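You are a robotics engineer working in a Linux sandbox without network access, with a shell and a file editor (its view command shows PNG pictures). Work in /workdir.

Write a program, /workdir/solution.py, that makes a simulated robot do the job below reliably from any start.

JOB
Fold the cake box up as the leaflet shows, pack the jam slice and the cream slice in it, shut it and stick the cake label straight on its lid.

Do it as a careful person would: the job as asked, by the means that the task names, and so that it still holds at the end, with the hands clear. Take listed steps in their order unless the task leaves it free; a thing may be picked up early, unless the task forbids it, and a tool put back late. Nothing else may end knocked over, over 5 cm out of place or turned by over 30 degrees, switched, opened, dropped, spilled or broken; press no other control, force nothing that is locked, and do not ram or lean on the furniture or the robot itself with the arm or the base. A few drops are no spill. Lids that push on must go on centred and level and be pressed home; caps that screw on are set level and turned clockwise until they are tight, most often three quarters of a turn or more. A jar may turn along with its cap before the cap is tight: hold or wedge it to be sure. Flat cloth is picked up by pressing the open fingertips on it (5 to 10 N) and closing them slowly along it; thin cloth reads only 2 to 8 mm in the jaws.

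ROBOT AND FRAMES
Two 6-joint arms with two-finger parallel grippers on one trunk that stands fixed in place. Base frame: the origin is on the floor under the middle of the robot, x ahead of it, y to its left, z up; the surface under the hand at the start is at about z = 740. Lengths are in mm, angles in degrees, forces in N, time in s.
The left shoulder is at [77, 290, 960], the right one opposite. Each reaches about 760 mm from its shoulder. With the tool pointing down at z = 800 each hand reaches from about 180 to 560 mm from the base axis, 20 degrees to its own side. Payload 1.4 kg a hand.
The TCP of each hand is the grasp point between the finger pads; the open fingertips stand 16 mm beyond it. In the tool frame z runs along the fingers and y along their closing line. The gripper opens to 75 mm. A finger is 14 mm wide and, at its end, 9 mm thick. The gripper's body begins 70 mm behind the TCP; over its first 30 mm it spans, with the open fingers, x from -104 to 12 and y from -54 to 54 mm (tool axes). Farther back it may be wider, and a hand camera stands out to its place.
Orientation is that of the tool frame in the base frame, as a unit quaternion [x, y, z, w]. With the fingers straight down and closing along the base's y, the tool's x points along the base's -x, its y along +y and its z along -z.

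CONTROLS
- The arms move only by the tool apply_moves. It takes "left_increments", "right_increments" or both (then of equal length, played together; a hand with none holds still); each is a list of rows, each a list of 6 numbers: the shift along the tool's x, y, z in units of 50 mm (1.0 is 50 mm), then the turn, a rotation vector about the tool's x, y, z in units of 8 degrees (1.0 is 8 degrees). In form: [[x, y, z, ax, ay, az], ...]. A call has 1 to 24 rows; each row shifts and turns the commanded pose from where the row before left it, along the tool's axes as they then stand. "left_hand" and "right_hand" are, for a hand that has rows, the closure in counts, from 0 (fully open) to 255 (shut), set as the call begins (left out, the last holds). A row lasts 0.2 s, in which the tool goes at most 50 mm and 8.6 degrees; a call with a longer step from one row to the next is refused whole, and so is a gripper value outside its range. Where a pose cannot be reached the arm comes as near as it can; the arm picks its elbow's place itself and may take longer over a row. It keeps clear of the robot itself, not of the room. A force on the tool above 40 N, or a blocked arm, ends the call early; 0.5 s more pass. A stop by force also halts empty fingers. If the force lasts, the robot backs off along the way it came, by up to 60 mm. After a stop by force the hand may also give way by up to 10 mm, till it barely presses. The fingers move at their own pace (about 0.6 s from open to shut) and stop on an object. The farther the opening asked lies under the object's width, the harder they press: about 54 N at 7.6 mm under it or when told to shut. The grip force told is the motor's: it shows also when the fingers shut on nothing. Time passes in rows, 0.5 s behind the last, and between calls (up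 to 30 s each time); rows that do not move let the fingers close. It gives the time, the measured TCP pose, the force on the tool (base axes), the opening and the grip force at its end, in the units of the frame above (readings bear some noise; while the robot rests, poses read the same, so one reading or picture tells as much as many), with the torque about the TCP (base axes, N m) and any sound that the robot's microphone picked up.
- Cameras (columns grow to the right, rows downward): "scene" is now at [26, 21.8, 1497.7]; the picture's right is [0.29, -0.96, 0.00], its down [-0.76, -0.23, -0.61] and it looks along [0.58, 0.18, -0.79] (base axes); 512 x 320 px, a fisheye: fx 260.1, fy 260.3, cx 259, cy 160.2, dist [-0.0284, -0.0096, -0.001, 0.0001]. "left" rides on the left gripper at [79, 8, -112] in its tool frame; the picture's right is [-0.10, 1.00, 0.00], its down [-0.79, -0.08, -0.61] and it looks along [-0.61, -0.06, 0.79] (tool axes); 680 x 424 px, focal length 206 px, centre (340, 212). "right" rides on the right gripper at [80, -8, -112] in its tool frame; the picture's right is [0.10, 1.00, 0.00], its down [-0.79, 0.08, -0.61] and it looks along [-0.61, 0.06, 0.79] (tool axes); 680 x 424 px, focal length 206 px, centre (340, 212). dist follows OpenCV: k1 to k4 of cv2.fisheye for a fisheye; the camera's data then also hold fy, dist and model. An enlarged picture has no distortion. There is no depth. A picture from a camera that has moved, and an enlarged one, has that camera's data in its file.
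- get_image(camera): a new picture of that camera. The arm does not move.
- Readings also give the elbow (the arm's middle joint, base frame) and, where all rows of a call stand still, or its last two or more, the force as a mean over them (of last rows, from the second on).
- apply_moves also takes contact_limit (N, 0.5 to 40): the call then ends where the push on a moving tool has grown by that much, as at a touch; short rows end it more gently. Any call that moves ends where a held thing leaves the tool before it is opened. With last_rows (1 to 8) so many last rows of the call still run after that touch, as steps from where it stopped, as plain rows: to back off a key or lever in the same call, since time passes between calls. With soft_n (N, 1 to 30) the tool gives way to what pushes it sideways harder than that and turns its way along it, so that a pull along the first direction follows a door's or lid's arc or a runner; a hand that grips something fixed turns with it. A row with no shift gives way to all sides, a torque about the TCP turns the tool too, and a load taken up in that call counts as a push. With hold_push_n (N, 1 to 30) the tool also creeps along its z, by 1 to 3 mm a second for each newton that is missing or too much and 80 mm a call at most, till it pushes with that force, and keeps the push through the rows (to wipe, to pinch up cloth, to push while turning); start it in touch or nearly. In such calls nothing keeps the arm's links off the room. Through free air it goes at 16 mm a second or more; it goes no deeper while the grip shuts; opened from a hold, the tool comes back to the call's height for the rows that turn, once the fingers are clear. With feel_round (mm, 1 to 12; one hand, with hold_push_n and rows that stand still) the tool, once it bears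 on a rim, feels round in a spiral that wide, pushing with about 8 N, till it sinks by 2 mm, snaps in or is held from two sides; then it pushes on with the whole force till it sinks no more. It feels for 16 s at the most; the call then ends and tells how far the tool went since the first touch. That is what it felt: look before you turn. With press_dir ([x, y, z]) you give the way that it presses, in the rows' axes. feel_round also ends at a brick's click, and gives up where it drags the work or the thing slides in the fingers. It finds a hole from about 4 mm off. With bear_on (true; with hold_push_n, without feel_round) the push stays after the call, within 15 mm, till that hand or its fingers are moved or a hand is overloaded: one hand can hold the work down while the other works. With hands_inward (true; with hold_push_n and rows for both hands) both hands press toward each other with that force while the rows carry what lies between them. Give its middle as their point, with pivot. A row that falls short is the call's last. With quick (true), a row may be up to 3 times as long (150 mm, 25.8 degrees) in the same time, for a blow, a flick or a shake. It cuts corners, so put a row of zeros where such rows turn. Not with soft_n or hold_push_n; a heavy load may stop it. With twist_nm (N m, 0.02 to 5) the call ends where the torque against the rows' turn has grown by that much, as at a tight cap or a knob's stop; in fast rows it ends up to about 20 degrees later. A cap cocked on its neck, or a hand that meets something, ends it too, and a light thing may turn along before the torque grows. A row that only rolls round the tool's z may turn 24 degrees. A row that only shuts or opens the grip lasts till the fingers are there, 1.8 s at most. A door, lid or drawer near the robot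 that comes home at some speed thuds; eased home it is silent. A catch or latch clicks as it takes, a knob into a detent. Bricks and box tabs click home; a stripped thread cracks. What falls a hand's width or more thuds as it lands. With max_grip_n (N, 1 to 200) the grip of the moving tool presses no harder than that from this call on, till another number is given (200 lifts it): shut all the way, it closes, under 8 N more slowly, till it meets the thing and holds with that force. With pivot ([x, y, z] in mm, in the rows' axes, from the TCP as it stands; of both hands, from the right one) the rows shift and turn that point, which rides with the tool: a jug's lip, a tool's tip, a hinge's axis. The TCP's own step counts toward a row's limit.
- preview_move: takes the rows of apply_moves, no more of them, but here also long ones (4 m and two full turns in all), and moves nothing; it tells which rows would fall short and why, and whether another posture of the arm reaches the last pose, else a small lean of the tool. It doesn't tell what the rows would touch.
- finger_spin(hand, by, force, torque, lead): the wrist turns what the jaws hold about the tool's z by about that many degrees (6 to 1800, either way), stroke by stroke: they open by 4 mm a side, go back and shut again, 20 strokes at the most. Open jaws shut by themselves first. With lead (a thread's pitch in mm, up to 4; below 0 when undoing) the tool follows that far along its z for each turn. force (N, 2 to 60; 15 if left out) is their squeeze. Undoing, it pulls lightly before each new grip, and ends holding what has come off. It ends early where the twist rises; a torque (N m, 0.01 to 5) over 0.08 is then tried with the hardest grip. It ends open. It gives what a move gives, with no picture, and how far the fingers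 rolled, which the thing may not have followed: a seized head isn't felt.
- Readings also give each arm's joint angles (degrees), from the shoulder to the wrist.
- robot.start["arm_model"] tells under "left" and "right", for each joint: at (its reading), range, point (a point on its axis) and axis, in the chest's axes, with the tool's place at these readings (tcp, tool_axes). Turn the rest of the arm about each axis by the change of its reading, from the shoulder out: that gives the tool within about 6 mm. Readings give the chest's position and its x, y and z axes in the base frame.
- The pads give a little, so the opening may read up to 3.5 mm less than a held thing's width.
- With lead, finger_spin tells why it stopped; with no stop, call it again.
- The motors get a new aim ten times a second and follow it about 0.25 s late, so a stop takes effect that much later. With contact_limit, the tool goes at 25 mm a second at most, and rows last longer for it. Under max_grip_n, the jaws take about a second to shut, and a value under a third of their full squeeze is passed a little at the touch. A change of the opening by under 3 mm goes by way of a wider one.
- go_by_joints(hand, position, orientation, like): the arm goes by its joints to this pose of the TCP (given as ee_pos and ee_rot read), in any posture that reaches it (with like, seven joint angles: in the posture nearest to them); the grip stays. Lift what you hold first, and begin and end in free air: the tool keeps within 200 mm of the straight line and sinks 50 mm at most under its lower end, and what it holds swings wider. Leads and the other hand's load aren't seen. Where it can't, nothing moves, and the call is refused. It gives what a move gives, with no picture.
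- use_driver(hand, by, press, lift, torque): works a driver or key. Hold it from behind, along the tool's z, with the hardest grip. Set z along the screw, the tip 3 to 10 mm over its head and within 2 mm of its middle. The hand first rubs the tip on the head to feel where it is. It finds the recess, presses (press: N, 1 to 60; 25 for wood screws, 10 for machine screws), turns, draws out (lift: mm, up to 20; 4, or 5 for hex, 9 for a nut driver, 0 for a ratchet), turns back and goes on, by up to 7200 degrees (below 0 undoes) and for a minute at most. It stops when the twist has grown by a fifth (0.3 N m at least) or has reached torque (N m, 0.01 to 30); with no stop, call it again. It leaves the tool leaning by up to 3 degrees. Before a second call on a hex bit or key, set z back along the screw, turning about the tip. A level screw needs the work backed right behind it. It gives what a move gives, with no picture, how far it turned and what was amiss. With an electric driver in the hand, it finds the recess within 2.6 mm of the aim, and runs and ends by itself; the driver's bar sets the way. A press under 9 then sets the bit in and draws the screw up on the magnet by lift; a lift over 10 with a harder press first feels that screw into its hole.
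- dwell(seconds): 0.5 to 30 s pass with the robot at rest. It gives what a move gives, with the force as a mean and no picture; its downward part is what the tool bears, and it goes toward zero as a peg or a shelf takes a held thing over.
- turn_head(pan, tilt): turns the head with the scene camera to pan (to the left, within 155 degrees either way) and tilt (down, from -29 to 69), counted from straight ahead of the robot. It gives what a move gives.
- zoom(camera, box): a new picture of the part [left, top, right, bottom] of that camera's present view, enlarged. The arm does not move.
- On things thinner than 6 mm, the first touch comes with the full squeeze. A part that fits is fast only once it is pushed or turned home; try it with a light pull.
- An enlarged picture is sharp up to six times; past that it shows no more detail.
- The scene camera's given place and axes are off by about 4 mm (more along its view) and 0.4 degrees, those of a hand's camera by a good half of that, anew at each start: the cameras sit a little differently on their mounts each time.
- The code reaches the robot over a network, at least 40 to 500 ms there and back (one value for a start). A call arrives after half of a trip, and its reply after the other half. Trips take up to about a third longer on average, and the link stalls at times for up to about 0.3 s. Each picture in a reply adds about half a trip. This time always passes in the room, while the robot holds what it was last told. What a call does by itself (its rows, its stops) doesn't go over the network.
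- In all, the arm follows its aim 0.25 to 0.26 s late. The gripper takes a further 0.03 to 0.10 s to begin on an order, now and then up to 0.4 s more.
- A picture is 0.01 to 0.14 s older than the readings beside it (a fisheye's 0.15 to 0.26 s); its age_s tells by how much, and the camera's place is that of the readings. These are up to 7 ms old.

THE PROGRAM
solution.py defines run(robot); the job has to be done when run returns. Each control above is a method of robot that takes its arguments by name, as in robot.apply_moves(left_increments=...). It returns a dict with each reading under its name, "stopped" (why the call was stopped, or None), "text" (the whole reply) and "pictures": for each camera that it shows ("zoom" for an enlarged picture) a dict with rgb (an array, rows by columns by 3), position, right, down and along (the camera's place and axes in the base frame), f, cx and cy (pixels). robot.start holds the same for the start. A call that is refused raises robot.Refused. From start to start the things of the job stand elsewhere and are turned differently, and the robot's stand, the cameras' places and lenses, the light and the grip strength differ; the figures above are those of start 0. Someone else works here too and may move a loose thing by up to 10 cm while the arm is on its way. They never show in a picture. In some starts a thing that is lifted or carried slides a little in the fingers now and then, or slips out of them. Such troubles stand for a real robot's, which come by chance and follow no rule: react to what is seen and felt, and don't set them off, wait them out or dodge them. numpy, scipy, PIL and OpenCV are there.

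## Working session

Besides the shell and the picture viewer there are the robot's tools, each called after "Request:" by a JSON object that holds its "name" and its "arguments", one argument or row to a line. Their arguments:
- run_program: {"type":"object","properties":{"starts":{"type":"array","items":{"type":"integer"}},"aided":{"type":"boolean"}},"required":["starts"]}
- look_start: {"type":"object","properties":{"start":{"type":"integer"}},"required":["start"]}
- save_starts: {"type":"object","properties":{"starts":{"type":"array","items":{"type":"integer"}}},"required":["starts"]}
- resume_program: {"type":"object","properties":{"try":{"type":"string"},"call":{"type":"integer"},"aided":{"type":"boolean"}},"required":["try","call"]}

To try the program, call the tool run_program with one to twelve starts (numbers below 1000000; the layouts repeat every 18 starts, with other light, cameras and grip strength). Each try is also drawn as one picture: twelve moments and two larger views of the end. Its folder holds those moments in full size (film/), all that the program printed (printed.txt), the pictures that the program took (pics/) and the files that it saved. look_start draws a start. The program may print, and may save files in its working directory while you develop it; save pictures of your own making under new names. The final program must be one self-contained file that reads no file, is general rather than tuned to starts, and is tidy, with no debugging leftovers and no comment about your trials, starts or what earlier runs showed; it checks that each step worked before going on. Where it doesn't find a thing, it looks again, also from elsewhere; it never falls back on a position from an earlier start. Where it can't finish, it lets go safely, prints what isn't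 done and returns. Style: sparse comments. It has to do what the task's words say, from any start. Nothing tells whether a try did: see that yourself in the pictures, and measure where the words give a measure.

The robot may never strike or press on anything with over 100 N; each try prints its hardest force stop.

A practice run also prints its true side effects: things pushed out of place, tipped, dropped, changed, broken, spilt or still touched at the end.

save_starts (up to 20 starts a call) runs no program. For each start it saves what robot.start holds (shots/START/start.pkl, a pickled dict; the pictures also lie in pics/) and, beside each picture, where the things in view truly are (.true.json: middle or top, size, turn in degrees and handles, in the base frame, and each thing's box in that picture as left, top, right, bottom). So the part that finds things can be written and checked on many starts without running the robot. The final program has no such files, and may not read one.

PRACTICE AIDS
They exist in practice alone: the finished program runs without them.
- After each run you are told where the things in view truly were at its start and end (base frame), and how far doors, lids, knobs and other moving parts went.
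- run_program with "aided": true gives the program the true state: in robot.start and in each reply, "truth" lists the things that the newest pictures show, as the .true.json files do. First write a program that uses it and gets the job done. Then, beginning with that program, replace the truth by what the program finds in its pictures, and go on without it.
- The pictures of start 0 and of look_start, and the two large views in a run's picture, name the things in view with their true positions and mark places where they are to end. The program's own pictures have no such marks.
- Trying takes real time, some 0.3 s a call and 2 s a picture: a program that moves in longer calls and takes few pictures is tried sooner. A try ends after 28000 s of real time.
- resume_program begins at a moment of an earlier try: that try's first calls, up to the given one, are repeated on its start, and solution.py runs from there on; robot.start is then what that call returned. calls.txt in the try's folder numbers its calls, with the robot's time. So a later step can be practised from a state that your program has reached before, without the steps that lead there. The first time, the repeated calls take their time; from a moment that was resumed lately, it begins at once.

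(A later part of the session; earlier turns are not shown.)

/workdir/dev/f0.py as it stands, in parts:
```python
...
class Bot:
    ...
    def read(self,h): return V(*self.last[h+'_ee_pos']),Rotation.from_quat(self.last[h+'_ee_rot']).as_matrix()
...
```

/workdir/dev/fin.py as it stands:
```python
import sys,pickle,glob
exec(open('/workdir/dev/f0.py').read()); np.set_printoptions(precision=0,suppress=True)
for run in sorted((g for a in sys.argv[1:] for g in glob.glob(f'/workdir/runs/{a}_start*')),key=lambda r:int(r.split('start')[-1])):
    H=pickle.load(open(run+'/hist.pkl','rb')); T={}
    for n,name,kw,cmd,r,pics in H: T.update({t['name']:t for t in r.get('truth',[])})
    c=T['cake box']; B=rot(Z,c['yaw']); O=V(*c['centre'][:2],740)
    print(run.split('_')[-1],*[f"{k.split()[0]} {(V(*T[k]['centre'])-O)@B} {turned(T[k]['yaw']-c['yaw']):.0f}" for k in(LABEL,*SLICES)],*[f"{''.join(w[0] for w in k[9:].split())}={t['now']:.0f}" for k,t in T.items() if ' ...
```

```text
truly, parts that move: cake box front wall turns from 90 (shut) to 0 (open) degrees: -0 at the start, -0 to 155.7 on the way, 87.2 at the end; cake box right front ear turns from 90 (shut) to 0 (open) degrees: -0 at the start, -46.6 to 172 on the way, 89.3 at the end; cake box left front ear turns from 90 (shut) to 0 (open) degrees: -0 at the start, -46.6 to 172 on the way, 89.3 at the end; cake box left inner wall turns from 90 (shut) to 0 (open) degrees: 0 at the start, -3 to 103.9 on the way, 89.1 at the end; cake box left wall top turns from 90 (shut) to 0 (open) degrees: 0 at the start, 0 to 151.6 on the way, 90.1 at the end; cake box right outer wall turns from 90 (shut) to 0 (open) degrees: -0 at the start, -0.7 to 90.5 on the way, 89.4 at the end; cake box left outer wall turns from 90 (shut) to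 0 (open) degrees: 0 at the start, -0.2 to 90 on the way, 89.4 at the end; cake box right wall top turns from 90 (shut) to 0 (open) degrees: -0 at the start, -0 to 147 on the way, 90.5 at the end
563; 888; ; pack@397: the cream slice has been moved

start 10: the program ran to its end; ended at 813 s after 565 calls; force stops 1, the hardest at 40 N; side effects: none; picture: runs/089_start10/film.png
truly, at the start (base frame, mm): cake box middle [427.0, -31.0, 741.0], turned -57.0 degrees; jam slice middle [444.0, 286.0, 753.0], turned -169.0 degrees; cake box inside top [430.0, -29.0, 742.0], turned -57.0 degrees; cream slice middle [578.0, 171.0, 755.0], turned -43.0 degrees; cake label middle [336.0, -307.0, 815.0], turned -120.0 degrees; cake box right front ear middle [424.0, -156.0, 741.0], turned to -0.0 degrees (shut 90.0, open 0.0); cake box front wall middle [367.0, -70.0, 741.0], turned to -0.0 degrees (shut 90.0, open 0.0); label feeder middle [378.0, -331.0, 777.0], turned -120.0 degrees; cake box right outer wall middle [488.0, -125.0, 741.0], turned to -0.0 degrees (shut 90.0, open 0.0); cake box right wall top middle [503.0, -149.0, 741.0], turned to -0.0 degrees (shut 90.0, open 0.0); cake box right inner wall middle [518.0, -172.0, 741.0], turned to -0.0 degrees (shut 90.0, open 0.0); cake box left front ear middle [312.0, 17.0, 741.0], turned to -0.0 degrees (shut 90.0, open 0.0); cake box right back ear middle [542.0, -80.0, 741.0], turned to 0.0 degrees (shut 90.0, open 0.0); cake box back wall middle [488.0, 8.0, 741.0], turned to -0.0 degrees (shut 90.0, open 0.0); cake box left outer wall middle [366.0, 63.0, 741.0], turned to 0.0 degrees (shut 90.0, open 0.0); cake box left wall top middle [351.0, 87.0, 741.0], turned to -0.0 degrees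 (shut 90.0, open 0.0)
truly, at the end (base frame, mm): cake box middle [358.0, 63.0, 741.0], turned -88.0 degrees; cream slice middle [354.0, 89.0, 755.0], turned 2.0 degrees; cake label middle [357.0, 37.0, 792.0], turned -88.0 degrees; label feeder middle [378.0, -331.0, 777.0], turned -120.0 degrees; cake box left wall top middle [355.0, 147.0, 793.0], turned to 93.7 degrees (shut 90.0, open 0.0); cake box left front ear middle [327.0, 146.0, 767.0], turned to 89.3 degrees (shut 90.0, open 0.0); cake box left outer wall middle [355.0, 149.0, 767.0], turned to 89.4 degrees (shut 90.0, open 0.0); cake box left inner wall middle [355.0, 144.0, 767.0], turned to 85.5 degrees (shut 90.0, open 0.0); cake box left lid wing middle [362.0, 138.0, 772.0], turned to 99.5 degrees (shut 90.0, open 0.0); cake box left back ear middle [384.0, 148.0, 767.0], turned to 89.3 degrees (shut 90.0, open 0.0); cake box lid middle [364.0, 64.0, 791.0], turned to 98.2 degrees (shut 90.0, open 0.0); cake box front wall middle [309.0, 62.0, 767.0], turned to 85.0 degrees (shut 90.0, open 0.0); cake box tuck flap middle [316.0, 62.0, 766.0], turned to 80.4 degrees (shut 90.0, open 0.0); cake box back wall middle [406.0, 65.0, 767.0], turned to 84.5 degrees (shut 90.0, open 0.0); cake box right wall top middle [360.0, -20.0, 793.0], turned to 90.1 degrees (shut 90.0, open 0.0); cake box right front ear middle [332.0, -21.0, 767.0], turned to 89.3 degrees (shut 90.0, open 0.0)
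truly, parts that move: cake box right front ear turns from 90 (shut) to 0 (open) degrees: -0 at the start, -46.6 to 172 on the way, 89.3 at the end; cake box front wall turns from 90 (shut) to 0 (open) degrees: -0 at the start, -0 to 155.5 on the way, 85 at the end; cake box right outer wall turns from 90 (shut) to 0 (open) degrees: -0 at the start, -0 to 90.6 on the way, 89.4 at the end; cake box right wall top turns from 90 (shut) to 0 (open) degrees: -0 at the start, -0 to 148.5 on the way, 90.1 at the end; cake box right inner wall turns from 90 (shut) to 0 (open) degrees: -0 at the start, -0.1 to 110 on the way, 89.1 at the end; cake box left front ear turns from 90 (shut) to 0 (open) degrees: -0 at the start, -46.6 to 172 on the way, 89.3 at the end; cake box right back ear turns from 90 (shut) to 0 (open) degrees: 0 at the start, -19.2 to 172 on the way, 89.3 at the end; cake box back wall turns from 90 (shut) to 0 (open) degrees: -0 at the start, -0.1 to 153.2 on the way, 84.5 at the end
565; 813;

start 15: the program ran to its end; ended at 823 s after 547 calls; force stops 0; side effects: none; picture: runs/089_start15/film.png
truly, at the start (base frame, mm): cake box middle [453.0, -2.0, 741.0], turned -122.0 degrees; jam slice middle [392.0, 184.0, 753.0], turned -40.0 degrees; cake box inside top [457.0, -4.0, 742.0], turned -122.0 degrees; cream slice middle [605.0, 166.0, 755.0], turned -84.0 degrees; cake label middle [537.0, -475.0, 815.0], turned -76.0 degrees; cake box right inner wall middle [364.0, -144.0, 741.0], turned to -0.0 degrees (shut 90.0, open 0.0); cake box right wall top middle [379.0, -121.0, 741.0], turned to -0.0 degrees (shut 90.0, open 0.0); cake box left front ear middle [449.0, 123.0, 741.0], turned to -0.0 degrees (shut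 90.0, open 0.0); cake box right outer wall middle [394.0, -97.0, 741.0], turned to -0.0 degrees (shut 90.0, open 0.0); cake box right back ear middle [458.0, -126.0, 741.0], turned to 0.0 degrees (shut 90.0, open 0.0); cake box front wall middle [393.0, 36.0, 741.0], turned to -0.0 degrees (shut 90.0, open 0.0); cake box right front ear middle [339.0, -52.0, 741.0], turned to -0.0 degrees (shut 90.0, open 0.0); cake box left outer wall middle [513.0, 93.0, 741.0], turned to -0.0 degrees (shut 90.0, open 0.0); cake box left wall top middle [528.0, 117.0, 741.0], turned to -0.0 degrees (shut 90.0, open 0.0); cake box left inner wall middle [543.0, 140.0, 741.0], turned to -0.0 degrees (shut 90.0, open 0.0); cake box right lid wing middle [524.0, -160.0, 741.0], turned to 0.0 degrees (shut 90.0, open 0.0)
truly, at the end (base frame, mm): cake box middle [388.0, -24.0, 741.0], turned -88.0 degrees; cream slice middle [384.0, 7.0, 755.0], turned 7.0 degrees; cake label middle [390.0, -48.0, 792.0], turned -88.0 degrees; cake box right wall top middle [391.0, -107.0, 793.0], turned to 91.0 degrees (shut 90.0, open 0.0); cake box right front ear middle [363.0, -108.0, 767.0], turned to 89.3 degrees (shut 90.0, open 0.0); cake box right outer wall middle [391.0, -110.0, 767.0], turned to 89.4 degrees (shut 90.0, open 0.0); cake box right inner wall middle [391.0, -104.0, 768.0], turned to 88.2 degrees (shut 90.0, open 0.0); cake box right lid wing middle [393.0, -98.0, 772.0], turned to 97.6 degrees (shut 90.0, open 0.0); cake box left wall top middle [385.0, 60.0, 793.0], turned to 89.6 degrees (shut 90.0, open 0.0); cake box left front ear middle [357.0, 59.0, 767.0], turned to 89.3 degrees (shut 90.0, open 0.0); cake box left outer wall middle [385.0, 62.0, 767.0], turned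 to 89.4 degrees (shut 90.0, open 0.0); cake box left inner wall middle [385.0, 57.0, 768.0], turned to 89.6 degrees (shut 90.0, open 0.0); cake box left lid wing middle [388.0, 52.0, 772.0], turned to 96.8 degrees (shut 90.0, open 0.0); cake box front wall middle [340.0, -25.0, 767.0], turned to 85.9 degrees (shut 90.0, open 0.0); cake box lid middle [390.0, -24.0, 791.0], turned to 93.8 degrees (shut 90.0, open 0.0); cake box tuck flap middle [345.0, -25.0, 766.0], turned to 85.4 degrees (shut 90.0, open 0.0)
truly, parts that move: cake box right inner wall turns from 90 (shut) to 0 (open) degrees: -0 at the start, -1.9 to 104.5 on the way, 88.2 at the end; cake box right wall top turns from 90 (shut) to 0 (open) degrees: -0 at the start, -0 to 150.4 on the way, 91 at the end; cake box left front ear turns from 90 (shut) to 0 (open) degrees: -0 at the start, -38 to 172 on the way, 89.3 at the end; cake box right outer wall turns from 90 (shut) to 0 (open) degrees: -0 at the start, -0.6 to 90.4 on the way, 89.4 at the end; cake box right back ear turns from 90 (shut) to 0 (open) degrees: 0 at the start, -13.2 to 171.8 on the way, 89.4 at the end; cake box front wall turns from 90 (shut) to 0 (open) degrees: -0 at the start, -0 to 153.3 on the way, 85.9 at the end; cake box right front ear turns from 90 (shut) to 0 (open) degrees: -0 at the start, -38 to 172 on the way, 89.3 at the end; cake box left outer wall turns from 90 (shut) to 0 (open) degrees: -0 at the start, -0.8 to 90.2 on the way, 89.4 at the end
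547; 823;

start 16: the program ran to its end; ended at 1068 s after 554 calls; force stops 0; side effects: none; picture: runs/089_start16/film.png
truly, at the start (base frame, mm): cake box middle [403.0, 99.0, 741.0], turned -80.0 degrees; jam slice middle [377.0, 354.0, 753.0], turned 61.0 degrees; cake box inside top [407.0, 100.0, 742.0], turned -80.0 degrees; cream slice middle [541.0, 383.0, 753.0], turned 16.0 degrees; cake label middle [378.0, -337.0, 815.0], turned -83.0 degrees; cake box right front ear middle [353.0, -15.0, 741.0], turned to -0.0 degrees (shut 90.0, open 0.0); cake box front wall middle [333.0, 86.0, 741.0], turned to 0.0 degrees (shut 90.0, open 0.0); cake box right wall top middle [428.0, -39.0, 741.0], turned to -0.0 degrees (shut 90.0, open 0.0); cake box right outer wall middle [423.0, -11.0, 741.0], turned to -0.0 degrees (shut 90.0, open 0.0); cake box right inner wall middle [433.0, -66.0, 741.0], turned to -0.0 degrees (shut 90.0, open 0.0); cake box left inner wall middle [373.0, 264.0, 741.0], turned to -0.0 degrees (shut 90.0, open 0.0); cake box left front ear middle [316.0, 188.0, 741.0], turned to -0.0 degrees (shut 90.0, open 0.0); cake box left wall top middle [378.0, 237.0, 741.0], turned to -0.0 degrees (shut 90.0, open 0.0); cake box left outer wall middle [383.0, 209.0, 741.0], turned to -0.0 degrees (shut 90.0, open 0.0); cake box left back ear middle [454.0, 213.0, 741.0], turned to 0.0 degrees (shut 90.0, open 0.0); cake box right back ear middle [491.0, 10.0, 741.0], turned to 0.0 degrees (shut 90.0, open 0.0)
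truly, at the end (base frame, mm): cream slice middle [381.0, 34.0, 755.0], turned -1.0 degrees; cake label middle [387.0, -17.0, 792.0], turned -86.0 degrees; label feeder middle [426.0, -331.0, 777.0], turned -83.0 degrees; cake box left wall top middle [378.0, 89.0, 793.0], turned to 91.0 degrees (shut 90.0, open 0.0); cake box left front ear middle [351.0, 87.0, 766.0], turned to 89.3 degrees (shut 90.0, open 0.0); cake box left outer wall middle [378.0, 91.0, 767.0], turned to 89.5 degrees (shut 90.0, open 0.0); cake box right wall top middle [390.0, -78.0, 793.0], turned to 93.2 degrees (shut 90.0, open 0.0); cake box left inner wall middle [379.0, 86.0, 768.0], turned to 88.2 degrees (shut 90.0, open 0.0); cake box left lid wing middle [379.0, 81.0, 772.0], turned to 95.6 degrees (shut 90.0, open 0.0); cake box right front ear middle [362.0, -80.0, 766.0], turned to 89.3 degrees (shut 90.0, open 0.0); cake box right outer wall middle [390.0, -80.0, 767.0], turned to 89.5 degrees (shut 90.0, open 0.0); cake box right inner wall middle [390.0, -75.0, 767.0], turned to 86.0 degrees (shut 90.0, open 0.0); cake box right lid wing middle [389.0, -69.0, 772.0], turned to 99.8 degrees (shut 90.0, open 0.0); cake box lid middle [384.0, 5.0, 791.0], turned to 91.2 degrees (shut 90.0, open 0.0); cake box front wall middle [337.0, 2.0, 767.0], turned to 86.6 degrees (shut 90.0, open 0.0); cake box tuck flap middle [340.0, 2.0, 766.0], turned to 88.3 degrees (shut 90.0, open 0.0)
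truly, parts that move: cake box right front ear turns from 90 (shut) to 0 (open) degrees: -0 at the start, -46.4 to 172 on the way, 89.3 at the end; cake box front wall turns from 90 (shut) to 0 (open) degrees: 0 at the start, 0 to 155.5 on the way, 86.6 at the end; cake box right wall top turns from 90 (shut) to 0 (open) degrees: -0 at the start, -0 to 145.3 on the way, 93.2 at the end; cake box right outer wall turns from 90 (shut) to 0 (open) degrees: -0 at the start, -0.2 to 89.8 on the way, 89.5 at the end; cake box right inner wall turns from 90 (shut) to 0 (open) degrees: -0 at the start, -0 to 91.7 on the way, 86 at the end; cake box left inner wall turns from 90 (shut) to 0 (open) degrees: -0 at the start, -0 to 98.2 on the way, 88.2 at the end; cake box left front ear turns from 90 (shut) to 0 (open) degrees: -0 at the start, -46.4 to 172 on the way, 89.3 at the end; cake box left wall top turns from 90 (shut) to 0 (open) degrees: -0 at the start, -0 to 144.3 on the way, 91 at the end
554; 1067; ; lay_label@503: the label is not in the fingers

start 17: the program ran to its end; ended at 844 s after 559 calls; force stops 0; side effects: none; picture: runs/089_start17/film.png
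truly, at the start (base frame, mm): cake box middle [383.0, -158.0, 741.0], turned -83.0 degrees; jam slice middle [549.0, 160.0, 753.0], turned 99.0 degrees; cake box inside top [387.0, -158.0, 742.0], turned -83.0 degrees; cream slice middle [303.0, 168.0, 753.0], turned 44.0 degrees; cake label middle [427.0, -468.0, 815.0], turned -89.0 degrees; cake box left inner wall middle [362.0, 9.0, 741.0], turned to -0.0 degrees (shut 90.0, open 0.0); cake box left front ear middle [300.0, -64.0, 741.0], turned to -0.0 degrees (shut 90.0, open 0.0); cake box left wall top middle [366.0, -19.0, 741.0], turned to -0.0 degrees (shut 90.0, open 0.0); cake box left outer wall middle [369.0, -47.0, 741.0], turned to -0.0 degrees (shut 90.0, open 0.0); cake box right front ear middle [325.0, -269.0, 741.0], turned to -0.0 degrees (shut 90.0, open 0.0); cake box left back ear middle [440.0, -47.0, 741.0], turned to 0.0 degrees (shut 90.0, open 0.0); cake box front wall middle [311.0, -167.0, 741.0], turned to 0.0 degrees (shut 90.0, open 0.0); cake box right outer wall middle [396.0, -269.0, 741.0], turned to -0.0 degrees (shut 90.0, open 0.0); cake box right wall top middle [400.0, -297.0, 741.0], turned to -0.0 degrees (shut 90.0, open 0.0); cake box right inner wall middle [403.0, -325.0, 741.0], turned to -0.0 degrees (shut 90.0, open 0.0); cake box right back ear middle [465.0, -252.0, 741.0], turned to 0.0 degrees (shut 90.0, open 0.0)
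truly, at the end (base frame, mm): cake box middle [354.0, -23.0, 741.0], turned -88.0 degrees; cream slice middle [353.0, 6.0, 755.0], turned -178.0 degrees; cake label middle [352.0, -47.0, 792.0], turned -87.0 degrees; cake box right wall top middle [358.0, -107.0, 793.0], turned to 93.5 degrees (shut 90.0, open 0.0); cake box right front ear middle [330.0, -108.0, 766.0], turned to 89.3 degrees (shut 90.0, open 0.0); cake box right outer wall middle [358.0, -109.0, 767.0], turned to 89.4 degrees (shut 90.0, open 0.0); cake box right inner wall middle [358.0, -104.0, 767.0], turned to 85.7 degrees (shut 90.0, open 0.0); cake box right lid wing middle [361.0, -98.0, 772.0], turned to 96.6 degrees (shut 90.0, open 0.0); cake box left wall top middle [351.0, 61.0, 793.0], turned to 92.3 degrees (shut 90.0, open 0.0); cake box left front ear middle [323.0, 60.0, 766.0], turned to 89.3 degrees (shut 90.0, open 0.0); cake box left outer wall middle [351.0, 63.0, 767.0], turned to 89.4 degrees (shut 90.0, open 0.0); cake box left inner wall middle [351.0, 58.0, 768.0], turned to 86.9 degrees (shut 90.0, open 0.0); cake box left lid wing middle [355.0, 53.0, 772.0], turned to 95.2 degrees (shut 90.0, open 0.0); cake box left back ear middle [379.0, 62.0, 766.0], turned to 89.3 degrees (shut 90.0, open 0.0); label feeder middle [475.0, -467.0, 777.0], turned -89.0 degrees; cake box lid middle [358.0, -23.0, 791.0], turned to 95.8 degrees (shut 90.0, open 0.0)
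truly, parts that move: cake box left inner wall turns from 90 (shut) to 0 (open) degrees: -0 at the start, -0 to 103.8 on the way, 86.9 at the end; cake box left front ear turns from 90 (shut) to 0 (open) degrees: -0 at the start, -45.5 to 172 on the way, 89.3 at the end; cake box left wall top turns from 90 (shut) to 0 (open) degrees: -0 at the start, -0 to 144.6 on the way, 92.3 at the end; cake box left outer wall turns from 90 (shut) to 0 (open) degrees: -0 at the start, -0.6 to 90.5 on the way, 89.4 at the end; cake box right front ear turns from 90 (shut) to 0 (open) degrees: -0 at the start, -45.5 to 172 on the way, 89.3 at the end; cake box left back ear turns from 90 (shut) to 0 (open) degrees: 0 at the start, -27.8 to 172 on the way, 89.3 at the end; cake box front wall turns from 90 (shut) to 0 (open) degrees: 0 at the start, 0 to 155.4 on the way, 87.2 at the end; cake box right outer wall turns from 90 (shut) to 0 (open) degrees: -0 at the start, -0.2 to 90.4 on the way, 89.4 at the end
559; 843; ; lid_wing@154: hinge llw stands at 5 degrees

start 0: the program ran to its end; ended at 849 s after 551 calls; force stops 0; side effects: none; picture: runs/089_start0/film.png
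truly, at the start (base frame, mm): cake box middle [426.0, -38.0, 741.0], turned -120.0 degrees; jam slice middle [343.0, 174.0, 753.0], turned -146.0 degrees; cake box inside top [430.0, -40.0, 742.0], turned -120.0 degrees; cream slice middle [386.0, 272.0, 753.0], turned -6.0 degrees; cake label middle [473.0, -425.0, 815.0], turned -106.0 degrees; cake box right wall top middle [357.0, -160.0, 741.0], turned to -0.0 degrees (shut 90.0, open 0.0); cake box right inner wall middle [343.0, -184.0, 741.0], turned to -0.0 degrees (shut 90.0, open 0.0); cake box right outer wall middle [371.0, -135.0, 741.0], turned to -0.0 degrees (shut 90.0, open 0.0); cake box right back ear middle [436.0, -162.0, 741.0], turned to 0.0 degrees (shut 90.0, open 0.0); cake box right front ear middle [314.0, -93.0, 741.0], turned to -0.0 degrees (shut 90.0, open 0.0); cake box left front ear middle [416.0, 86.0, 741.0], turned to -0.0 degrees (shut 90.0, open 0.0); cake box front wall middle [364.0, -2.0, 741.0], turned to 0.0 degrees (shut 90.0, open 0.0); cake box right lid wing middle [504.0, -193.0, 741.0], turned to 0.0 degrees (shut 90.0, open 0.0); cake box back wall middle [489.0, -73.0, 741.0], turned to -0.0 degrees (shut 90.0, open 0.0); cake box left outer wall middle [481.0, 60.0, 741.0], turned to -0.0 degrees (shut 90.0, open 0.0); cake box left wall top middle [495.0, 84.0, 741.0], turned to -0.0 degrees (shut 90.0, open 0.0)
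truly, at the end (base frame, mm): cake box middle [355.0, -26.0, 741.0], turned -91.0 degrees; cream slice middle [354.0, 7.0, 755.0], turned 2.0 degrees; cake label middle [354.0, -48.0, 792.0], turned -91.0 degrees; cake box right wall top middle [354.0, -110.0, 793.0], turned to 91.2 degrees (shut 90.0, open 0.0); cake box right front ear middle [326.0, -110.0, 766.0], turned to 89.3 degrees (shut 90.0, open 0.0); cake box right outer wall middle [354.0, -112.0, 767.0], turned to 89.4 degrees (shut 90.0, open 0.0); cake box right inner wall middle [354.0, -107.0, 768.0], turned to 88.0 degrees (shut 90.0, open 0.0); cake box right lid wing middle [357.0, -102.0, 772.0], turned to 96.2 degrees (shut 90.0, open 0.0); cake box left wall top middle [355.0, 58.0, 793.0], turned to 91.9 degrees (shut 90.0, open 0.0); cake box left front ear middle [328.0, 58.0, 766.0], turned to 89.3 degrees (shut 90.0, open 0.0); cake box left outer wall middle [355.0, 60.0, 767.0], turned to 89.4 degrees (shut 90.0, open 0.0); cake box left inner wall middle [355.0, 55.0, 768.0], turned to 87.3 degrees (shut 90.0, open 0.0); cake box left lid wing middle [359.0, 50.0, 772.0], turned to 93.1 degrees (shut 90.0, open 0.0); cake box lid middle [358.0, -26.0, 791.0], turned to 95.1 degrees (shut 90.0, open 0.0); cake box front wall middle [307.0, -26.0, 767.0], turned to 87.0 degrees (shut 90.0, open 0.0); label feeder middle [519.0, -438.0, 777.0], turned -106.0 degrees
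truly, parts that move: cake box right wall top turns from 90 (shut) to 0 (open) degrees: -0 at the start, -0 to 148.9 on the way, 91.2 at the end; cake box right inner wall turns from 90 (shut) to 0 (open) degrees: -0 at the start, -0 to 108.7 on the way, 88 at the end; cake box right outer wall turns from 90 (shut) to 0 (open) degrees: -0 at the start, -0.6 to 90.7 on the way, 89.4 at the end; cake box right back ear turns from 90 (shut) to 0 (open) degrees: 0 at the start, -18 to 172 on the way, 89.3 at the end; cake box right front ear turns from 90 (shut) to 0 (open) degrees: -0 at the start, -53 to 172 on the way, 89.3 at the end; cake box left front ear turns from 90 (shut) to 0 (open) degrees: -0 at the start, -53 to 172 on the way, 89.3 at the end; cake box front wall turns from 90 (shut) to 0 (open) degrees: 0 at the start, 0 to 157.5 on the way, 87 at the end; cake box right lid wing turns from 90 (shut) to 0 (open) degrees: 0 at the start, 0 to 172 on the way, 96.2 at the end
551; 848;

start 3: the program ran to its end; ended at 804 s after 559 calls; force stops 0; side effects: none; picture: runs/089_start3/film.png
truly, at the start (base frame, mm): cake box middle [407.0, -41.0, 741.0], turned -89.0 degrees; jam slice middle [354.0, 199.0, 753.0], turned -63.0 degrees; cake box inside top [411.0, -41.0, 742.0], turned -89.0 degrees; cream slice middle [621.0, 228.0, 753.0], turned -139.0 degrees; cake label middle [468.0, -371.0, 815.0], turned -108.0 degrees; cake box right front ear middle [339.0, -145.0, 741.0], turned to -0.0 degrees (shut 90.0, open 0.0); cake box left front ear middle [335.0, 61.0, 741.0], turned to -0.0 degrees (shut 90.0, open 0.0); cake box right outer wall middle [409.0, -153.0, 741.0], turned to -0.0 degrees (shut 90.0,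 open 0.0); cake box right wall top middle [409.0, -181.0, 741.0], turned to -0.0 degrees (shut 90.0, open 0.0); cake box front wall middle [335.0, -42.0, 741.0], turned to 0.0 degrees (shut 90.0, open 0.0); cake box right inner wall middle [410.0, -209.0, 741.0], turned to -0.0 degrees (shut 90.0, open 0.0); cake box left outer wall middle [405.0, 71.0, 741.0], turned to -0.0 degrees (shut 90.0, open 0.0); cake box left wall top middle [405.0, 99.0, 741.0], turned to -0.0 degrees (shut 90.0, open 0.0); cake box left inner wall middle [404.0, 127.0, 741.0], turned to -0.0 degrees (shut 90.0, open 0.0); cake box right back ear middle [479.0, -143.0, 741.0], turned to 0.0 degrees (shut 90.0, open 0.0); cake box left back ear middle [475.0, 63.0, 741.0], turned to 0.0 degrees (shut 90.0, open 0.0)
truly, at the end (base frame, mm): cake box middle [355.0, -25.0, 741.0], turned -90.0 degrees; cream slice middle [351.0, 9.0, 755.0], turned 180.0 degrees; cake label middle [350.0, -48.0, 792.0], turned -90.0 degrees; cake box right wall top middle [355.0, -109.0, 793.0], turned to 91.8 degrees (shut 90.0, open 0.0); cake box right front ear middle [327.0, -108.0, 766.0], turned to 89.3 degrees (shut 90.0, open 0.0); cake box right outer wall middle [355.0, -111.0, 767.0], turned to 89.5 degrees (shut 90.0, open 0.0); cake box right inner wall middle [355.0, -106.0, 768.0], turned to 87.4 degrees (shut 90.0, open 0.0); cake box right lid wing middle [356.0, -100.0, 772.0], turned to 97.6 degrees (shut 90.0, open 0.0); cake box left wall top middle [356.0, 59.0, 793.0], turned to 90.8 degrees (shut 90.0, open 0.0); cake box left front ear middle [328.0, 59.0, 766.0], turned to 89.3 degrees (shut 90.0, open 0.0); label feeder middle [513.0, -386.0, 777.0], turned -108.0 degrees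; cake box left outer wall middle [356.0, 61.0, 767.0], turned to 89.5 degrees (shut 90.0, open 0.0); cake box left inner wall middle [356.0, 56.0, 768.0], turned to 88.4 degrees (shut 90.0, open 0.0); cake box left lid wing middle [358.0, 51.0, 772.0], turned to 95.9 degrees (shut 90.0, open 0.0); cake box lid middle [357.0, -25.0, 791.0], turned to 93.2 degrees (shut 90.0, open 0.0); cake box front wall middle [308.0, -24.0, 767.0], turned to 87.0 degrees (shut 90.0, open 0.0)
truly, parts that move: cake box right front ear turns from 90 (shut) to 0 (open) degrees: -0 at the start, -51.4 to 172 on the way, 89.3 at the end; cake box left front ear turns from 90 (shut) to 0 (open) degrees: -0 at the start, -51.4 to 172 on the way, 89.3 at the end; cake box right outer wall turns from 90 (shut) to 0 (open) degrees: -0 at the start, -0.8 to 90.1 on the way, 89.5 at the end; cake box right wall top turns from 90 (shut) to 0 (open) degrees: -0 at the start, -0 to 148.6 on the way, 91.8 at the end; cake box front wall turns from 90 (shut) to 0 (open) degrees: 0 at the start, 0 to 157 on the way, 87 at the end; cake box right inner wall turns from 90 (shut) to 0 (open) degrees: -0 at the start, -0.2 to 105.7 on the way, 87.4 at the end; cake box left outer wall turns from 90 (shut) to 0 (open) degrees: -0 at the start, -0.7 to 90.2 on the way, 89.5 at the end; cake box left wall top turns from 90 (shut) to 0 (open) degrees: -0 at the start, -0 to 144.9 on the way, 90.8 at the end
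559; 803; ; make_room@38: the jam slice has been moved

start 7: the program ran to its end; ended at 837 s after 554 calls; force stops 0; side effects: none; picture: runs/089_start7/film.png
truly, at the start (base frame, mm): cake box middle [379.0, -127.0, 741.0], turned 55.0 degrees; jam slice middle [387.0, 147.0, 753.0], turned -86.0 degrees; cake box inside top [376.0, -125.0, 742.0], turned 55.0 degrees; cream slice middle [286.0, 151.0, 753.0], turned -1.0 degrees; cake label middle [322.0, -426.0, 815.0], turned -68.0 degrees; cake box left wall top middle [299.0, -242.0, 741.0], turned to -0.0 degrees (shut 90.0, open 0.0); cake box left inner wall middle [283.0, -264.0, 741.0], turned to 0.0 degrees (shut 90.0, open 0.0); cake box right lid wing middle [317.0, 35.0, 741.0], turned to 0.0 degrees (shut 90.0, open 0.0); cake box left outer wall middle [315.0, -219.0, 741.0], turned to -0.0 degrees (shut 90.0, open 0.0); cake box left front ear middle [378.0, -252.0, 741.0], turned to -0.0 degrees (shut 90.0, open 0.0); cake box tuck flap middle [207.0, -6.0, 741.0], turned to -0.0 degrees (shut 90.0, open 0.0); cake box lid middle [262.0, -45.0, 741.0], turned to -0.0 degrees (shut 90.0, open 0.0); cake box left back ear middle [263.0, -171.0, 741.0], turned to 0.0 degrees (shut 90.0, open 0.0); cake box right back ear middle [381.0, -2.0, 741.0], turned to 0.0 degrees (shut 90.0, open 0.0); label feeder middle [367.0, -408.0, 777.0], turned -68.0 degrees; cake box back wall middle [320.0, -86.0, 741.0], turned to -0.0 degrees (shut 90.0, open 0.0)
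truly, at the end (base frame, mm): cake box middle [347.0, -24.0, 741.0], turned -90.0 degrees; cream slice middle [348.0, 4.0, 755.0], turned -3.0 degrees; cake label middle [347.0, -48.0, 792.0], turned -90.0 degrees; label feeder middle [367.0, -408.0, 777.0], turned -68.0 degrees; cake box right wall top middle [347.0, -108.0, 793.0], turned to 88.5 degrees (shut 90.0, open 0.0); cake box right front ear middle [319.0, -107.0, 766.0], turned to 89.3 degrees (shut 90.0, open 0.0); cake box right outer wall middle [347.0, -110.0, 767.0], turned to 89.4 degrees (shut 90.0, open 0.0); cake box right inner wall middle [347.0, -105.0, 768.0], turned to 90.7 degrees (shut 90.0, open 0.0); cake box right lid wing middle [353.0, -98.0, 772.0], turned to 99.8 degrees (shut 90.0, open 0.0); cake box right back ear middle [376.0, -107.0, 767.0], turned to 89.3 degrees (shut 90.0, open 0.0); cake box left wall top middle [347.0, 60.0, 793.0], turned to 93.4 degrees (shut 90.0, open 0.0); cake box left front ear middle [320.0, 60.0, 766.0], turned to 89.3 degrees (shut 90.0, open 0.0); cake box left outer wall middle [347.0, 62.0, 767.0], turned to 89.4 degrees (shut 90.0, open 0.0); cake box left inner wall middle [347.0, 57.0, 767.0], turned to 85.8 degrees (shut 90.0, open 0.0); cake box left lid wing middle [354.0, 51.0, 772.0], turned to 97.7 degrees (shut 90.0, open 0.0); cake box left back ear middle [376.0, 60.0, 767.0], turned to 89.3 degrees (shut 90.0, open 0.0)
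truly, parts that move: cake box left wall top turns from 90 (shut) to 0 (open) degrees: -0 at the start, -0 to 148.6 on the way, 93.4 at the end; cake box left inner wall turns from 90 (shut) to 0 (open) degrees: 0 at the start, -0.1 to 107.1 on the way, 85.8 at the end; cake box right lid wing turns from 90 (shut) to 0 (open) degrees: 0 at the start, 0 to 172 on the way, 99.8 at the end; cake box left outer wall turns from 90 (shut) to 0 (open) degrees: -0 at the start, -0.8 to 90.1 on the way, 89.4 at the end; cake box left front ear turns from 90 (shut) to 0 (open) degrees: -0 at the start, -39.5 to 172 on the way, 89.3 at the end; cake box tuck flap turns from 90 (shut) to 0 (open) degrees: -0 at the start, -0 to 115 on the way, 80.2 at the end; cake box lid turns from 90 (shut) to 0 (open) degrees: -0 at the start, -125.5 to 98.7 on the way, 98.4 at the end; cake box left back ear turns from 90 (shut) to 0 (open) degrees: 0 at the start, -31.1 to 172 on the way, 89.3 at the end
554; 836;

start 11: the program ran to its end; ended at 933 s after 565 calls; force stops 0; side effects: none; picture: runs/089_start11/film.png
truly, at the start (base frame, mm): cake box middle [463.0, -60.0, 741.0], turned 103.0 degrees; jam slice middle [464.0, 190.0, 753.0], turned -115.0 degrees; cake box inside top [459.0, -61.0, 742.0], turned 103.0 degrees; cream slice middle [286.0, 113.0, 753.0], turned 99.0 degrees; cake label middle [452.0, -402.0, 815.0], turned -86.0 degrees; cake box left lid wing middle [345.0, -187.0, 741.0], turned to 0.0 degrees (shut 90.0, open 0.0); cake box right back ear middle [371.0, 24.0, 741.0], turned to 0.0 degrees (shut 90.0, open 0.0); cake box left back ear middle [418.0, -176.0, 741.0], turned to 0.0 degrees (shut 90.0, open 0.0); cake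 box right lid wing middle [301.0, 1.0, 741.0], turned to 0.0 degrees (shut 90.0, open 0.0); cake box right inner wall middle [425.0, 103.0, 741.0], turned to -0.0 degrees (shut 90.0, open 0.0); cake box right wall top middle [431.0, 76.0, 741.0], turned to -0.0 degrees (shut 90.0, open 0.0); cake box lid middle [324.0, -92.0, 741.0], turned to -0.0 degrees (shut 90.0, open 0.0); cake box tuck flap middle [258.0, -108.0, 741.0], turned to -0.0 degrees (shut 90.0, open 0.0); cake box right outer wall middle [438.0, 49.0, 741.0], turned to -0.0 degrees (shut 90.0, open 0.0); cake box back wall middle [393.0, -77.0, 741.0], turned to -0.0 degrees (shut 90.0, open 0.0); cake box left outer wall middle [488.0, -169.0, 741.0], turned to -0.0 degrees (shut 90.0, open 0.0)
truly, at the end (base frame, mm): cake box middle [352.0, -20.0, 741.0], turned -90.0 degrees; cream slice middle [353.0, 13.0, 755.0], turned -178.0 degrees; cake label middle [351.0, -46.0, 792.0], turned -91.0 degrees; cake box right wall top middle [352.0, -104.0, 793.0], turned to 89.9 degrees (shut 90.0, open 0.0); cake box right outer wall middle [352.0, -106.0, 767.0], turned to 89.5 degrees (shut 90.0, open 0.0); cake box right inner wall middle [352.0, -101.0, 768.0], turned to 89.3 degrees (shut 90.0, open 0.0); cake box right lid wing middle [355.0, -95.0, 772.0], turned to 98.0 degrees (shut 90.0, open 0.0); cake box left wall top middle [352.0, 64.0, 793.0], turned to 95.9 degrees (shut 90.0, open 0.0); cake box left outer wall middle [352.0, 66.0, 767.0], turned to 89.5 degrees (shut 90.0, open 0.0); label feeder middle [500.0, -398.0, 777.0], turned -86.0 degrees; cake box left inner wall middle [352.0, 61.0, 767.0], turned to 83.3 degrees (shut 90.0, open 0.0); cake box left lid wing middle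 [356.0, 57.0, 772.0], turned to 90.8 degrees (shut 90.0, open 0.0); cake box left back ear middle [380.0, 64.0, 766.0], turned to 89.4 degrees (shut 90.0, open 0.0); cake box lid middle [356.0, -20.0, 791.0], turned to 95.3 degrees (shut 90.0, open 0.0); cake box front wall middle [306.0, -20.0, 767.0], turned to 90.4 degrees (shut 90.0, open 0.0); cake box tuck flap middle [310.0, -20.0, 766.0], turned to 83.8 degrees (shut 90.0, open 0.0)
truly, parts that move: cake box left lid wing turns from 90 (shut) to 0 (open) degrees: 0 at the start, 0 to 172 on the way, 90.8 at the end; cake box right back ear turns from 90 (shut) to 0 (open) degrees: 0 at the start, -11.3 to 172 on the way, 89.3 at the end; cake box left back ear turns from 90 (shut) to 0 (open) degrees: 0 at the start, -28.4 to 172 on the way, 89.4 at the end; cake box right lid wing turns from 90 (shut) to 0 (open) degrees: 0 at the start, 0 to 172 on the way, 98 at the end; cake box right inner wall turns from 90 (shut) to 0 (open) degrees: -0 at the start, -1.6 to 107.9 on the way, 89.3 at the end; cake box right wall top turns from 90 (shut) to 0 (open) degrees: -0 at the start, -0 to 150.1 on the way, 89.9 at the end; cake box lid turns from 90 (shut) to 0 (open) degrees: -0 at the start, -122.3 to 97.4 on the way, 95.3 at the end; cake box tuck flap turns from 90 (shut) to 0 (open) degrees: -0 at the start, -0 to 123.3 on the way, 83.8 at the end
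565; 932; ; pack@403: the cream slice has been moved

start 12: the program ran to its end; ended at 789 s after 540 calls; force stops 0; side effects: none; picture: runs/089_start12/film.png
truly, at the start (base frame, mm): cake box middle [348.0, -58.0, 741.0], turned -117.0 degrees; jam slice middle [409.0, 214.0, 753.0], turned -17.0 degrees; cake box inside top [352.0, -59.0, 742.0], turned -117.0 degrees; cream slice middle [520.0, 174.0, 753.0], turned 35.0 degrees; cake label middle [346.0, -393.0, 815.0], turned -117.0 degrees; cake box right back ear middle [364.0, -181.0, 741.0], turned to 0.0 degrees (shut 90.0, open 0.0); cake box right lid wing middle [432.0, -209.0, 741.0], turned to 0.0 degrees (shut 90.0, open 0.0); cake box right wall top middle [284.0, -182.0, 741.0], turned to -0.0 degrees (shut 90.0, open 0.0); cake box right inner wall middle [272.0, -207.0, 741.0], turned to -0.0 degrees (shut 90.0, open 0.0); cake box right outer wall middle [297.0, -157.0, 741.0], turned to -0.0 degrees (shut 90.0, open 0.0); label feeder middle [388.0, -415.0, 777.0], turned -117.0 degrees; cake box back wall middle [413.0, -90.0, 741.0], turned to -0.0 degrees (shut 90.0, open 0.0); cake box lid middle [476.0, -123.0, 741.0], turned to -0.0 degrees (shut 90.0, open 0.0); cake box left front ear middle [333.0, 66.0, 741.0], turned to -0.0 degrees (shut 90.0, open 0.0); cake box right front ear middle [239.0, -117.0, 741.0], turned to -0.0 degrees (shut 90.0, open 0.0); cake box left wall top middle [412.0, 67.0, 741.0], turned to -0.0 degrees (shut 90.0, open 0.0)
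truly, at the end (base frame, mm): cake box middle [357.0, -24.0, 741.0], turned -93.0 degrees; cream slice middle [356.0, 8.0, 755.0], turned -2.0 degrees; cake label middle [355.0, -47.0, 792.0], turned -94.0 degrees; label feeder middle [388.0, -415.0, 777.0], turned -117.0 degrees; cake box right wall top middle [353.0, -108.0, 793.0], turned to 92.3 degrees (shut 90.0, open 0.0); cake box right outer wall middle [352.0, -110.0, 767.0], turned to 89.4 degrees (shut 90.0, open 0.0); cake box right inner wall middle [353.0, -105.0, 768.0], turned to 86.9 degrees (shut 90.0, open 0.0); cake box right lid wing middle [358.0, -100.0, 772.0], turned to 97.0 degrees (shut 90.0, open 0.0); cake box left wall top middle [361.0, 59.0, 793.0], turned to 95.1 degrees (shut 90.0, open 0.0); cake box left outer wall middle [361.0, 61.0, 767.0], turned to 89.5 degrees (shut 90.0, open 0.0); cake box left inner wall middle [361.0, 56.0, 767.0], turned to 84.4 degrees (shut 90.0, open 0.0); cake box left lid wing middle [366.0, 50.0, 772.0], turned to 97.1 degrees (shut 90.0, open 0.0); cake box lid middle [362.0, -25.0, 791.0], turned to 96.9 degrees (shut 90.0, open 0.0); cake box front wall middle [310.0, -22.0, 767.0], turned to 88.0 degrees (shut 90.0, open 0.0); cake box tuck flap middle [315.0, -22.0, 766.0], turned to 82.0 degrees (shut 90.0, open 0.0); cake box back wall middle [405.0, -27.0, 767.0], turned to 85.8 degrees (shut 90.0, open 0.0)
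truly, parts that move: cake box right back ear turns from 90 (shut) to 0 (open) degrees: 0 at the start, -10.7 to 172 on the way, 89.3 at the end; cake box right lid wing turns from 90 (shut) to 0 (open) degrees: 0 at the start, 0 to 172 on the way, 97 at the end; cake box right wall top turns from 90 (shut) to 0 (open) degrees: -0 at the start, -0 to 148.3 on the way, 92.3 at the end; cake box right inner wall turns from 90 (shut) to 0 (open) degrees: -0 at the start, -1 to 95.6 on the way, 86.9 at the end; cake box right outer wall turns from 90 (shut) to 0 (open) degrees: -0 at the start, -0.5 to 90.1 on the way, 89.4 at the end; cake box back wall turns from 90 (shut) to 0 (open) degrees: -0 at the start, -0.1 to 150.6 on the way, 85.8 at the end; cake box lid turns from 90 (shut) to 0 (open) degrees: -0 at the start, -122.3 to 98.2 on the way, 96.9 at the end; cake box left front ear turns from 90 (shut) to 0 (open) degrees: -0 at the start, -41.8 to 172 on the way, 89.4 at the end
540; 788;
```

```bash
cd /workdir; for i in 0 1 2 3; do cp dev/f$i.py dev/f${i}_089.py; done; python3 dev/fin.py 089 | cut -c1-170; python3 - <<'EOF'
import re,glob
for d in sorted(glob.glob('/workdir/runs/089_start*'),key=lambda s:int(s.split('start')[1])):
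    L=open(d+'/log.txt').read(); L=L[L.index('== shut_lid'):]; S=L[:L.index('== lay_label')]; out=[]
    for l in S.split('\n'):
        m=re.search(r'bw=(-?\d+)\S* l=(-?\d+)\S* tf=(-?\d+)',l)
        if m:
            tag=l.split()[2]; bw,li,tf=map(int,m.groups())
            if tag in('backstop',): out.append('B')
            elif tag in('shut','pressed','39','left'): out.append(f'{tag}:{bw},{li},{tf}')
            elif tag.startswith('[') and 70<bw+li<160: out.append(f'{bw+li}/{tf}')
    print(d.split('start')[1],*out,'|',*re.findall(r'held (\S+)',L),'|',*re.findall(r'sunk (\S+ ?\d*)',L))
EOF
```

```text
start0 cake [22. -1. 52.] 0 jam [33.  1. 15.] -91 cream [-33.  -2.  15.] 93 fw=87 bw=88 l=95 tf=84
start2 cake [21. -2. 52.] 1 jam [32. -2. 15.] 90 cream [-35.  -4.  15.] -88 fw=89 bw=88 l=94 tf=85
start3 cake [23. -5. 52.] 0 jam [31.  1. 15.] 89 cream [-34.  -4.  15.] -90 fw=87 bw=90 l=93 tf=86
start5 cake [23. -2. 52.] 0 jam [32. -4. 15.] 89 cream [-33.  -5.  15.] 90 bw=87 fw=88 l=95 tf=84
start6 cake [21. -2. 52.] 0 jam [34. -3. 15.] -90 cream [-29.  -3.  15.] -85 fw=87 bw=89 l=94 tf=85
start7 cake [24. -0. 52.] 0 jam [33.  3. 15.] 89 cream [-28.   1.  15.] 87 fw=87 tf=80 bw=84 l=98
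start10 cake [26. -2. 52.] 0 jam [33. -2. 15.] -87 cream [-26.  -3.  15.] 90 fw=85 bw=84 l=98 tf=80
start11 cake [26. -1. 52.] -1 jam [31. -1. 15.] 89 cream [-33.   1.  15.] -88 tf=84 l=95 bw=87 fw=90
start12 cake [23. -1. 52.] -1 jam [30. -5. 15.] 89 cream [-32.  -3.  15.] 91 fw=88 bw=86 l=97 tf=82
start15 cake [24.  1. 52.] 0 jam [33.  1. 15.] 89 cream [-31.  -3.  15.] 95 fw=86 bw=89 l=94 tf=85
start16 cake [22.  1. 52.] 0 jam [34.  1. 15.] 87 cream [-29.  -1.  15.] 85 fw=87 bw=92 l=91 tf=88
start17 cake [24. -3. 52.] 1 jam [32. -5. 15.] -90 cream [-29.   0.  15.] -90 fw=87 bw=87 l=96 tf=83
0 74/75 82/99 90/107 98/115 B 97/106 110/104 122/101 134/102 144/102 154/104 shut:84,93,85 pressed:84,98,80 39:88,95,84 left:88,95,84 | fw=88 thing 27.0 27.0 | 6.5 9.0 39
2 79/106 86/114 B 100/108 112/105 124/105 136/104 146/103 155/106 shut:85,98,81 pressed:85,98,81 39:88,94,85 left:88,94,85 | fw=90 thing 28.0 27.0 | 4.4 9.7 38
3 72/81 80/103 89/109 95/115 B 95/110 111/105 123/107 134/106 145/106 155/106 shut:85,96,82 pressed:85,98,81 39:90,93,86 left:89,93,86 | fw=88 26.0 26.0 | 5.5 9.9 38
5 74/78 83/99 91/104 98/113 B 99/108 109/108 124/106 135/105 144/107 155/108 shut:85,98,81 pressed:85,98,81 39:87,96,83 left:87,95,84 | fw=88 thing 17.0 17.0 | 4.0 11.4 38
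6 72/103 80/115 88/112 B 102/109 114/106 126/102 138/103 147/102 155/105 shut:84,98,80 pressed:84,98,80 39:89,94,85 left:89,94,85 | fw=89 thing 17.0 17.0 | 5.6 8.1 43 8.3 43 9.0 38
7 73/80 82/100 90/110 95/115 B 98/108 110/105 124/102 136/101 145/102 156/102 shut:84,99,80 pressed:84,99,80 39:84,98,80 left:84,98,80 | fw=90 thing 19.0 20.0 | 4.3 10.9 38
10 72/104 78/108 86/108 B 99/106 110/106 124/102 134/102 144/103 152/106 shut:84,99,80 pressed:84,99,80 39:85,98,80 left:84,98,80 | fw=90 thing 20.0 20.0 | 5.4 11.0 38
11 72/78 80/101 88/112 90/118 B 103/109 114/105 128/102 140/100 149/104 155/106 shut:85,97,81 pressed:85,97,81 39:87,95,84 left:87,95,84 | fw=90 22.0 23.0 | 4.4 9.6 38
12 76/98 83/113 92/111 B 104/108 116/105 129/104 140/102 149/100 154/106 shut:85,98,81 pressed:85,98,81 39:86,97,82 left:86,97,82 | fw=88 thing 17.0 18.0 | 4.6 9.0 38
15 72/77 81/101 88/107 91/113 B 103/110 115/103 128/101 138/100 149/101 154/106 shut:84,98,80 pressed:84,98,80 39:89,94,85 left:89,94,85 | fw=88 21.0 21.0 | 7.0 9.8 38
16 73/105 80/110 88/107 B 101/111 112/109 125/106 134/108 143/107 154/108 shut:86,97,82 pressed:86,97,82 39:92,91,88 left:91,91,88 | fw=89 thing -6.0 19.0 20.0 | 4.4 10.5 38 4.5 10.3 38
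17 73/104 81/108 88/112 B 100/109 114/106 126/104 137/104 147/103 154/107 shut:85,97,81 pressed:85,98,81 39:87,96,83 left:87,96,83 | fw=89 15.0 16.0 | 5.8 8.4 37 8.7 37
```

```bash
cd /workdir; for s in 3 5 6 11; do grep -B2 -A4 "UPSET" runs/089_start$s/log.txt | grep -E "close|FOUND|UPSET" | cut -c1-110; done; grep -B9 -A1 "UPSET" runs/089_start17/log.txt | cut -c1-150; grep -B8 UPSET runs/089_start16/log.txt | cut -c1-120; grep -h "40 N\|force" runs/089_start10/log.txt | cut -c1-200|head -3
```

```text
  close jam slice 0.34 [11.7 -0.5  0. ] 3.7
38 UPSET make_room the jam slice has been moved
45 FOUND jam slice 0.81 [433.1 241.3 767. ] -62 [-1.2 -1.6] -0.2
  close jam slice 0.73 [1.3 0.7 0. ] -0.4
  close jam slice 0.75 [-35.1 -39.    0. ] -2.0
356 UPSET pack the jam slice has been moved
363 FOUND jam slice 0.82 [426.7 291.5 767. ] -182 [-3.3 -0.9] 0.7
  close cream slice 0.61 [40.6 36.6  0. ] -0.6
397 UPSET pack the cream slice has been moved
404 FOUND cream slice 0.81 [443.7 365.6 767. ] -181 [-2.2 -1. ] -1.0
  close cream slice 0.48 [ -1.4 -48.    0. ] 0.6
403 UPSET pack the cream slice has been moved
410 FOUND cream slice 0.83 [435.3 300.4 767. ] -178 [ 0.1 -1.3] -0.1
138 LOOK q0.86 [0.  0.4] -0.4  rlw100+16 riw5-4 liw4-4
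== lid_wing left
142 STRAY 0
147 230 95 llw=24 l=0 | 317 -9 -91.0  [-110  149   18] [12  5 -2]
148 232 173 llw=6 l=0 | 317 -7 -93.0  [-49 141   8] [ 2  6 -5]
149 233 6 llw=6 l=0 | 317 -7 -93.0  [-50 141   7] [ 2  4 -8]
150 235 8 llw=6 l=0 | 317 -7 -93.0  [-50 141   6] [ 2  4 -9]
152 238 wing llw=6 l=0 | 318 -6 -93.0  [-99 146  66] [4 8 4]
154 LOOK q0.86 [-0.1 -0.2] -0.0  rlw100+16 rwt80+4 riw5-5
154 UPSET lid_wing hinge llw stands at 5 degrees
== lid_wing left
== lay_label
487 LOOK q0.96 [-1.7 -0.6] -0.3  tf88-5 rlw100-12 llw96-8
488 FOUND cake label 0.82 [ 378.4 -336.9  815. ] -83 [-2.9  0.5] -0.2
  close cake label 0.82 [ 1.8 -1.5  0. ] 0.5
  sunk 4.4
  [499] ['stopped in row 4 (right hand): the held thing left the tool; the commanded pose is now the measured one']
  sunk 10.5 38.8
  held -6.0 1.31
503 UPSET lay_label the label is not in the fingers
  [280] ['stopped in row 16 (right hand): the force on the tool passed its limit at 40 N (the readings are from after the stop); the commanded pose is now the measured one']
```

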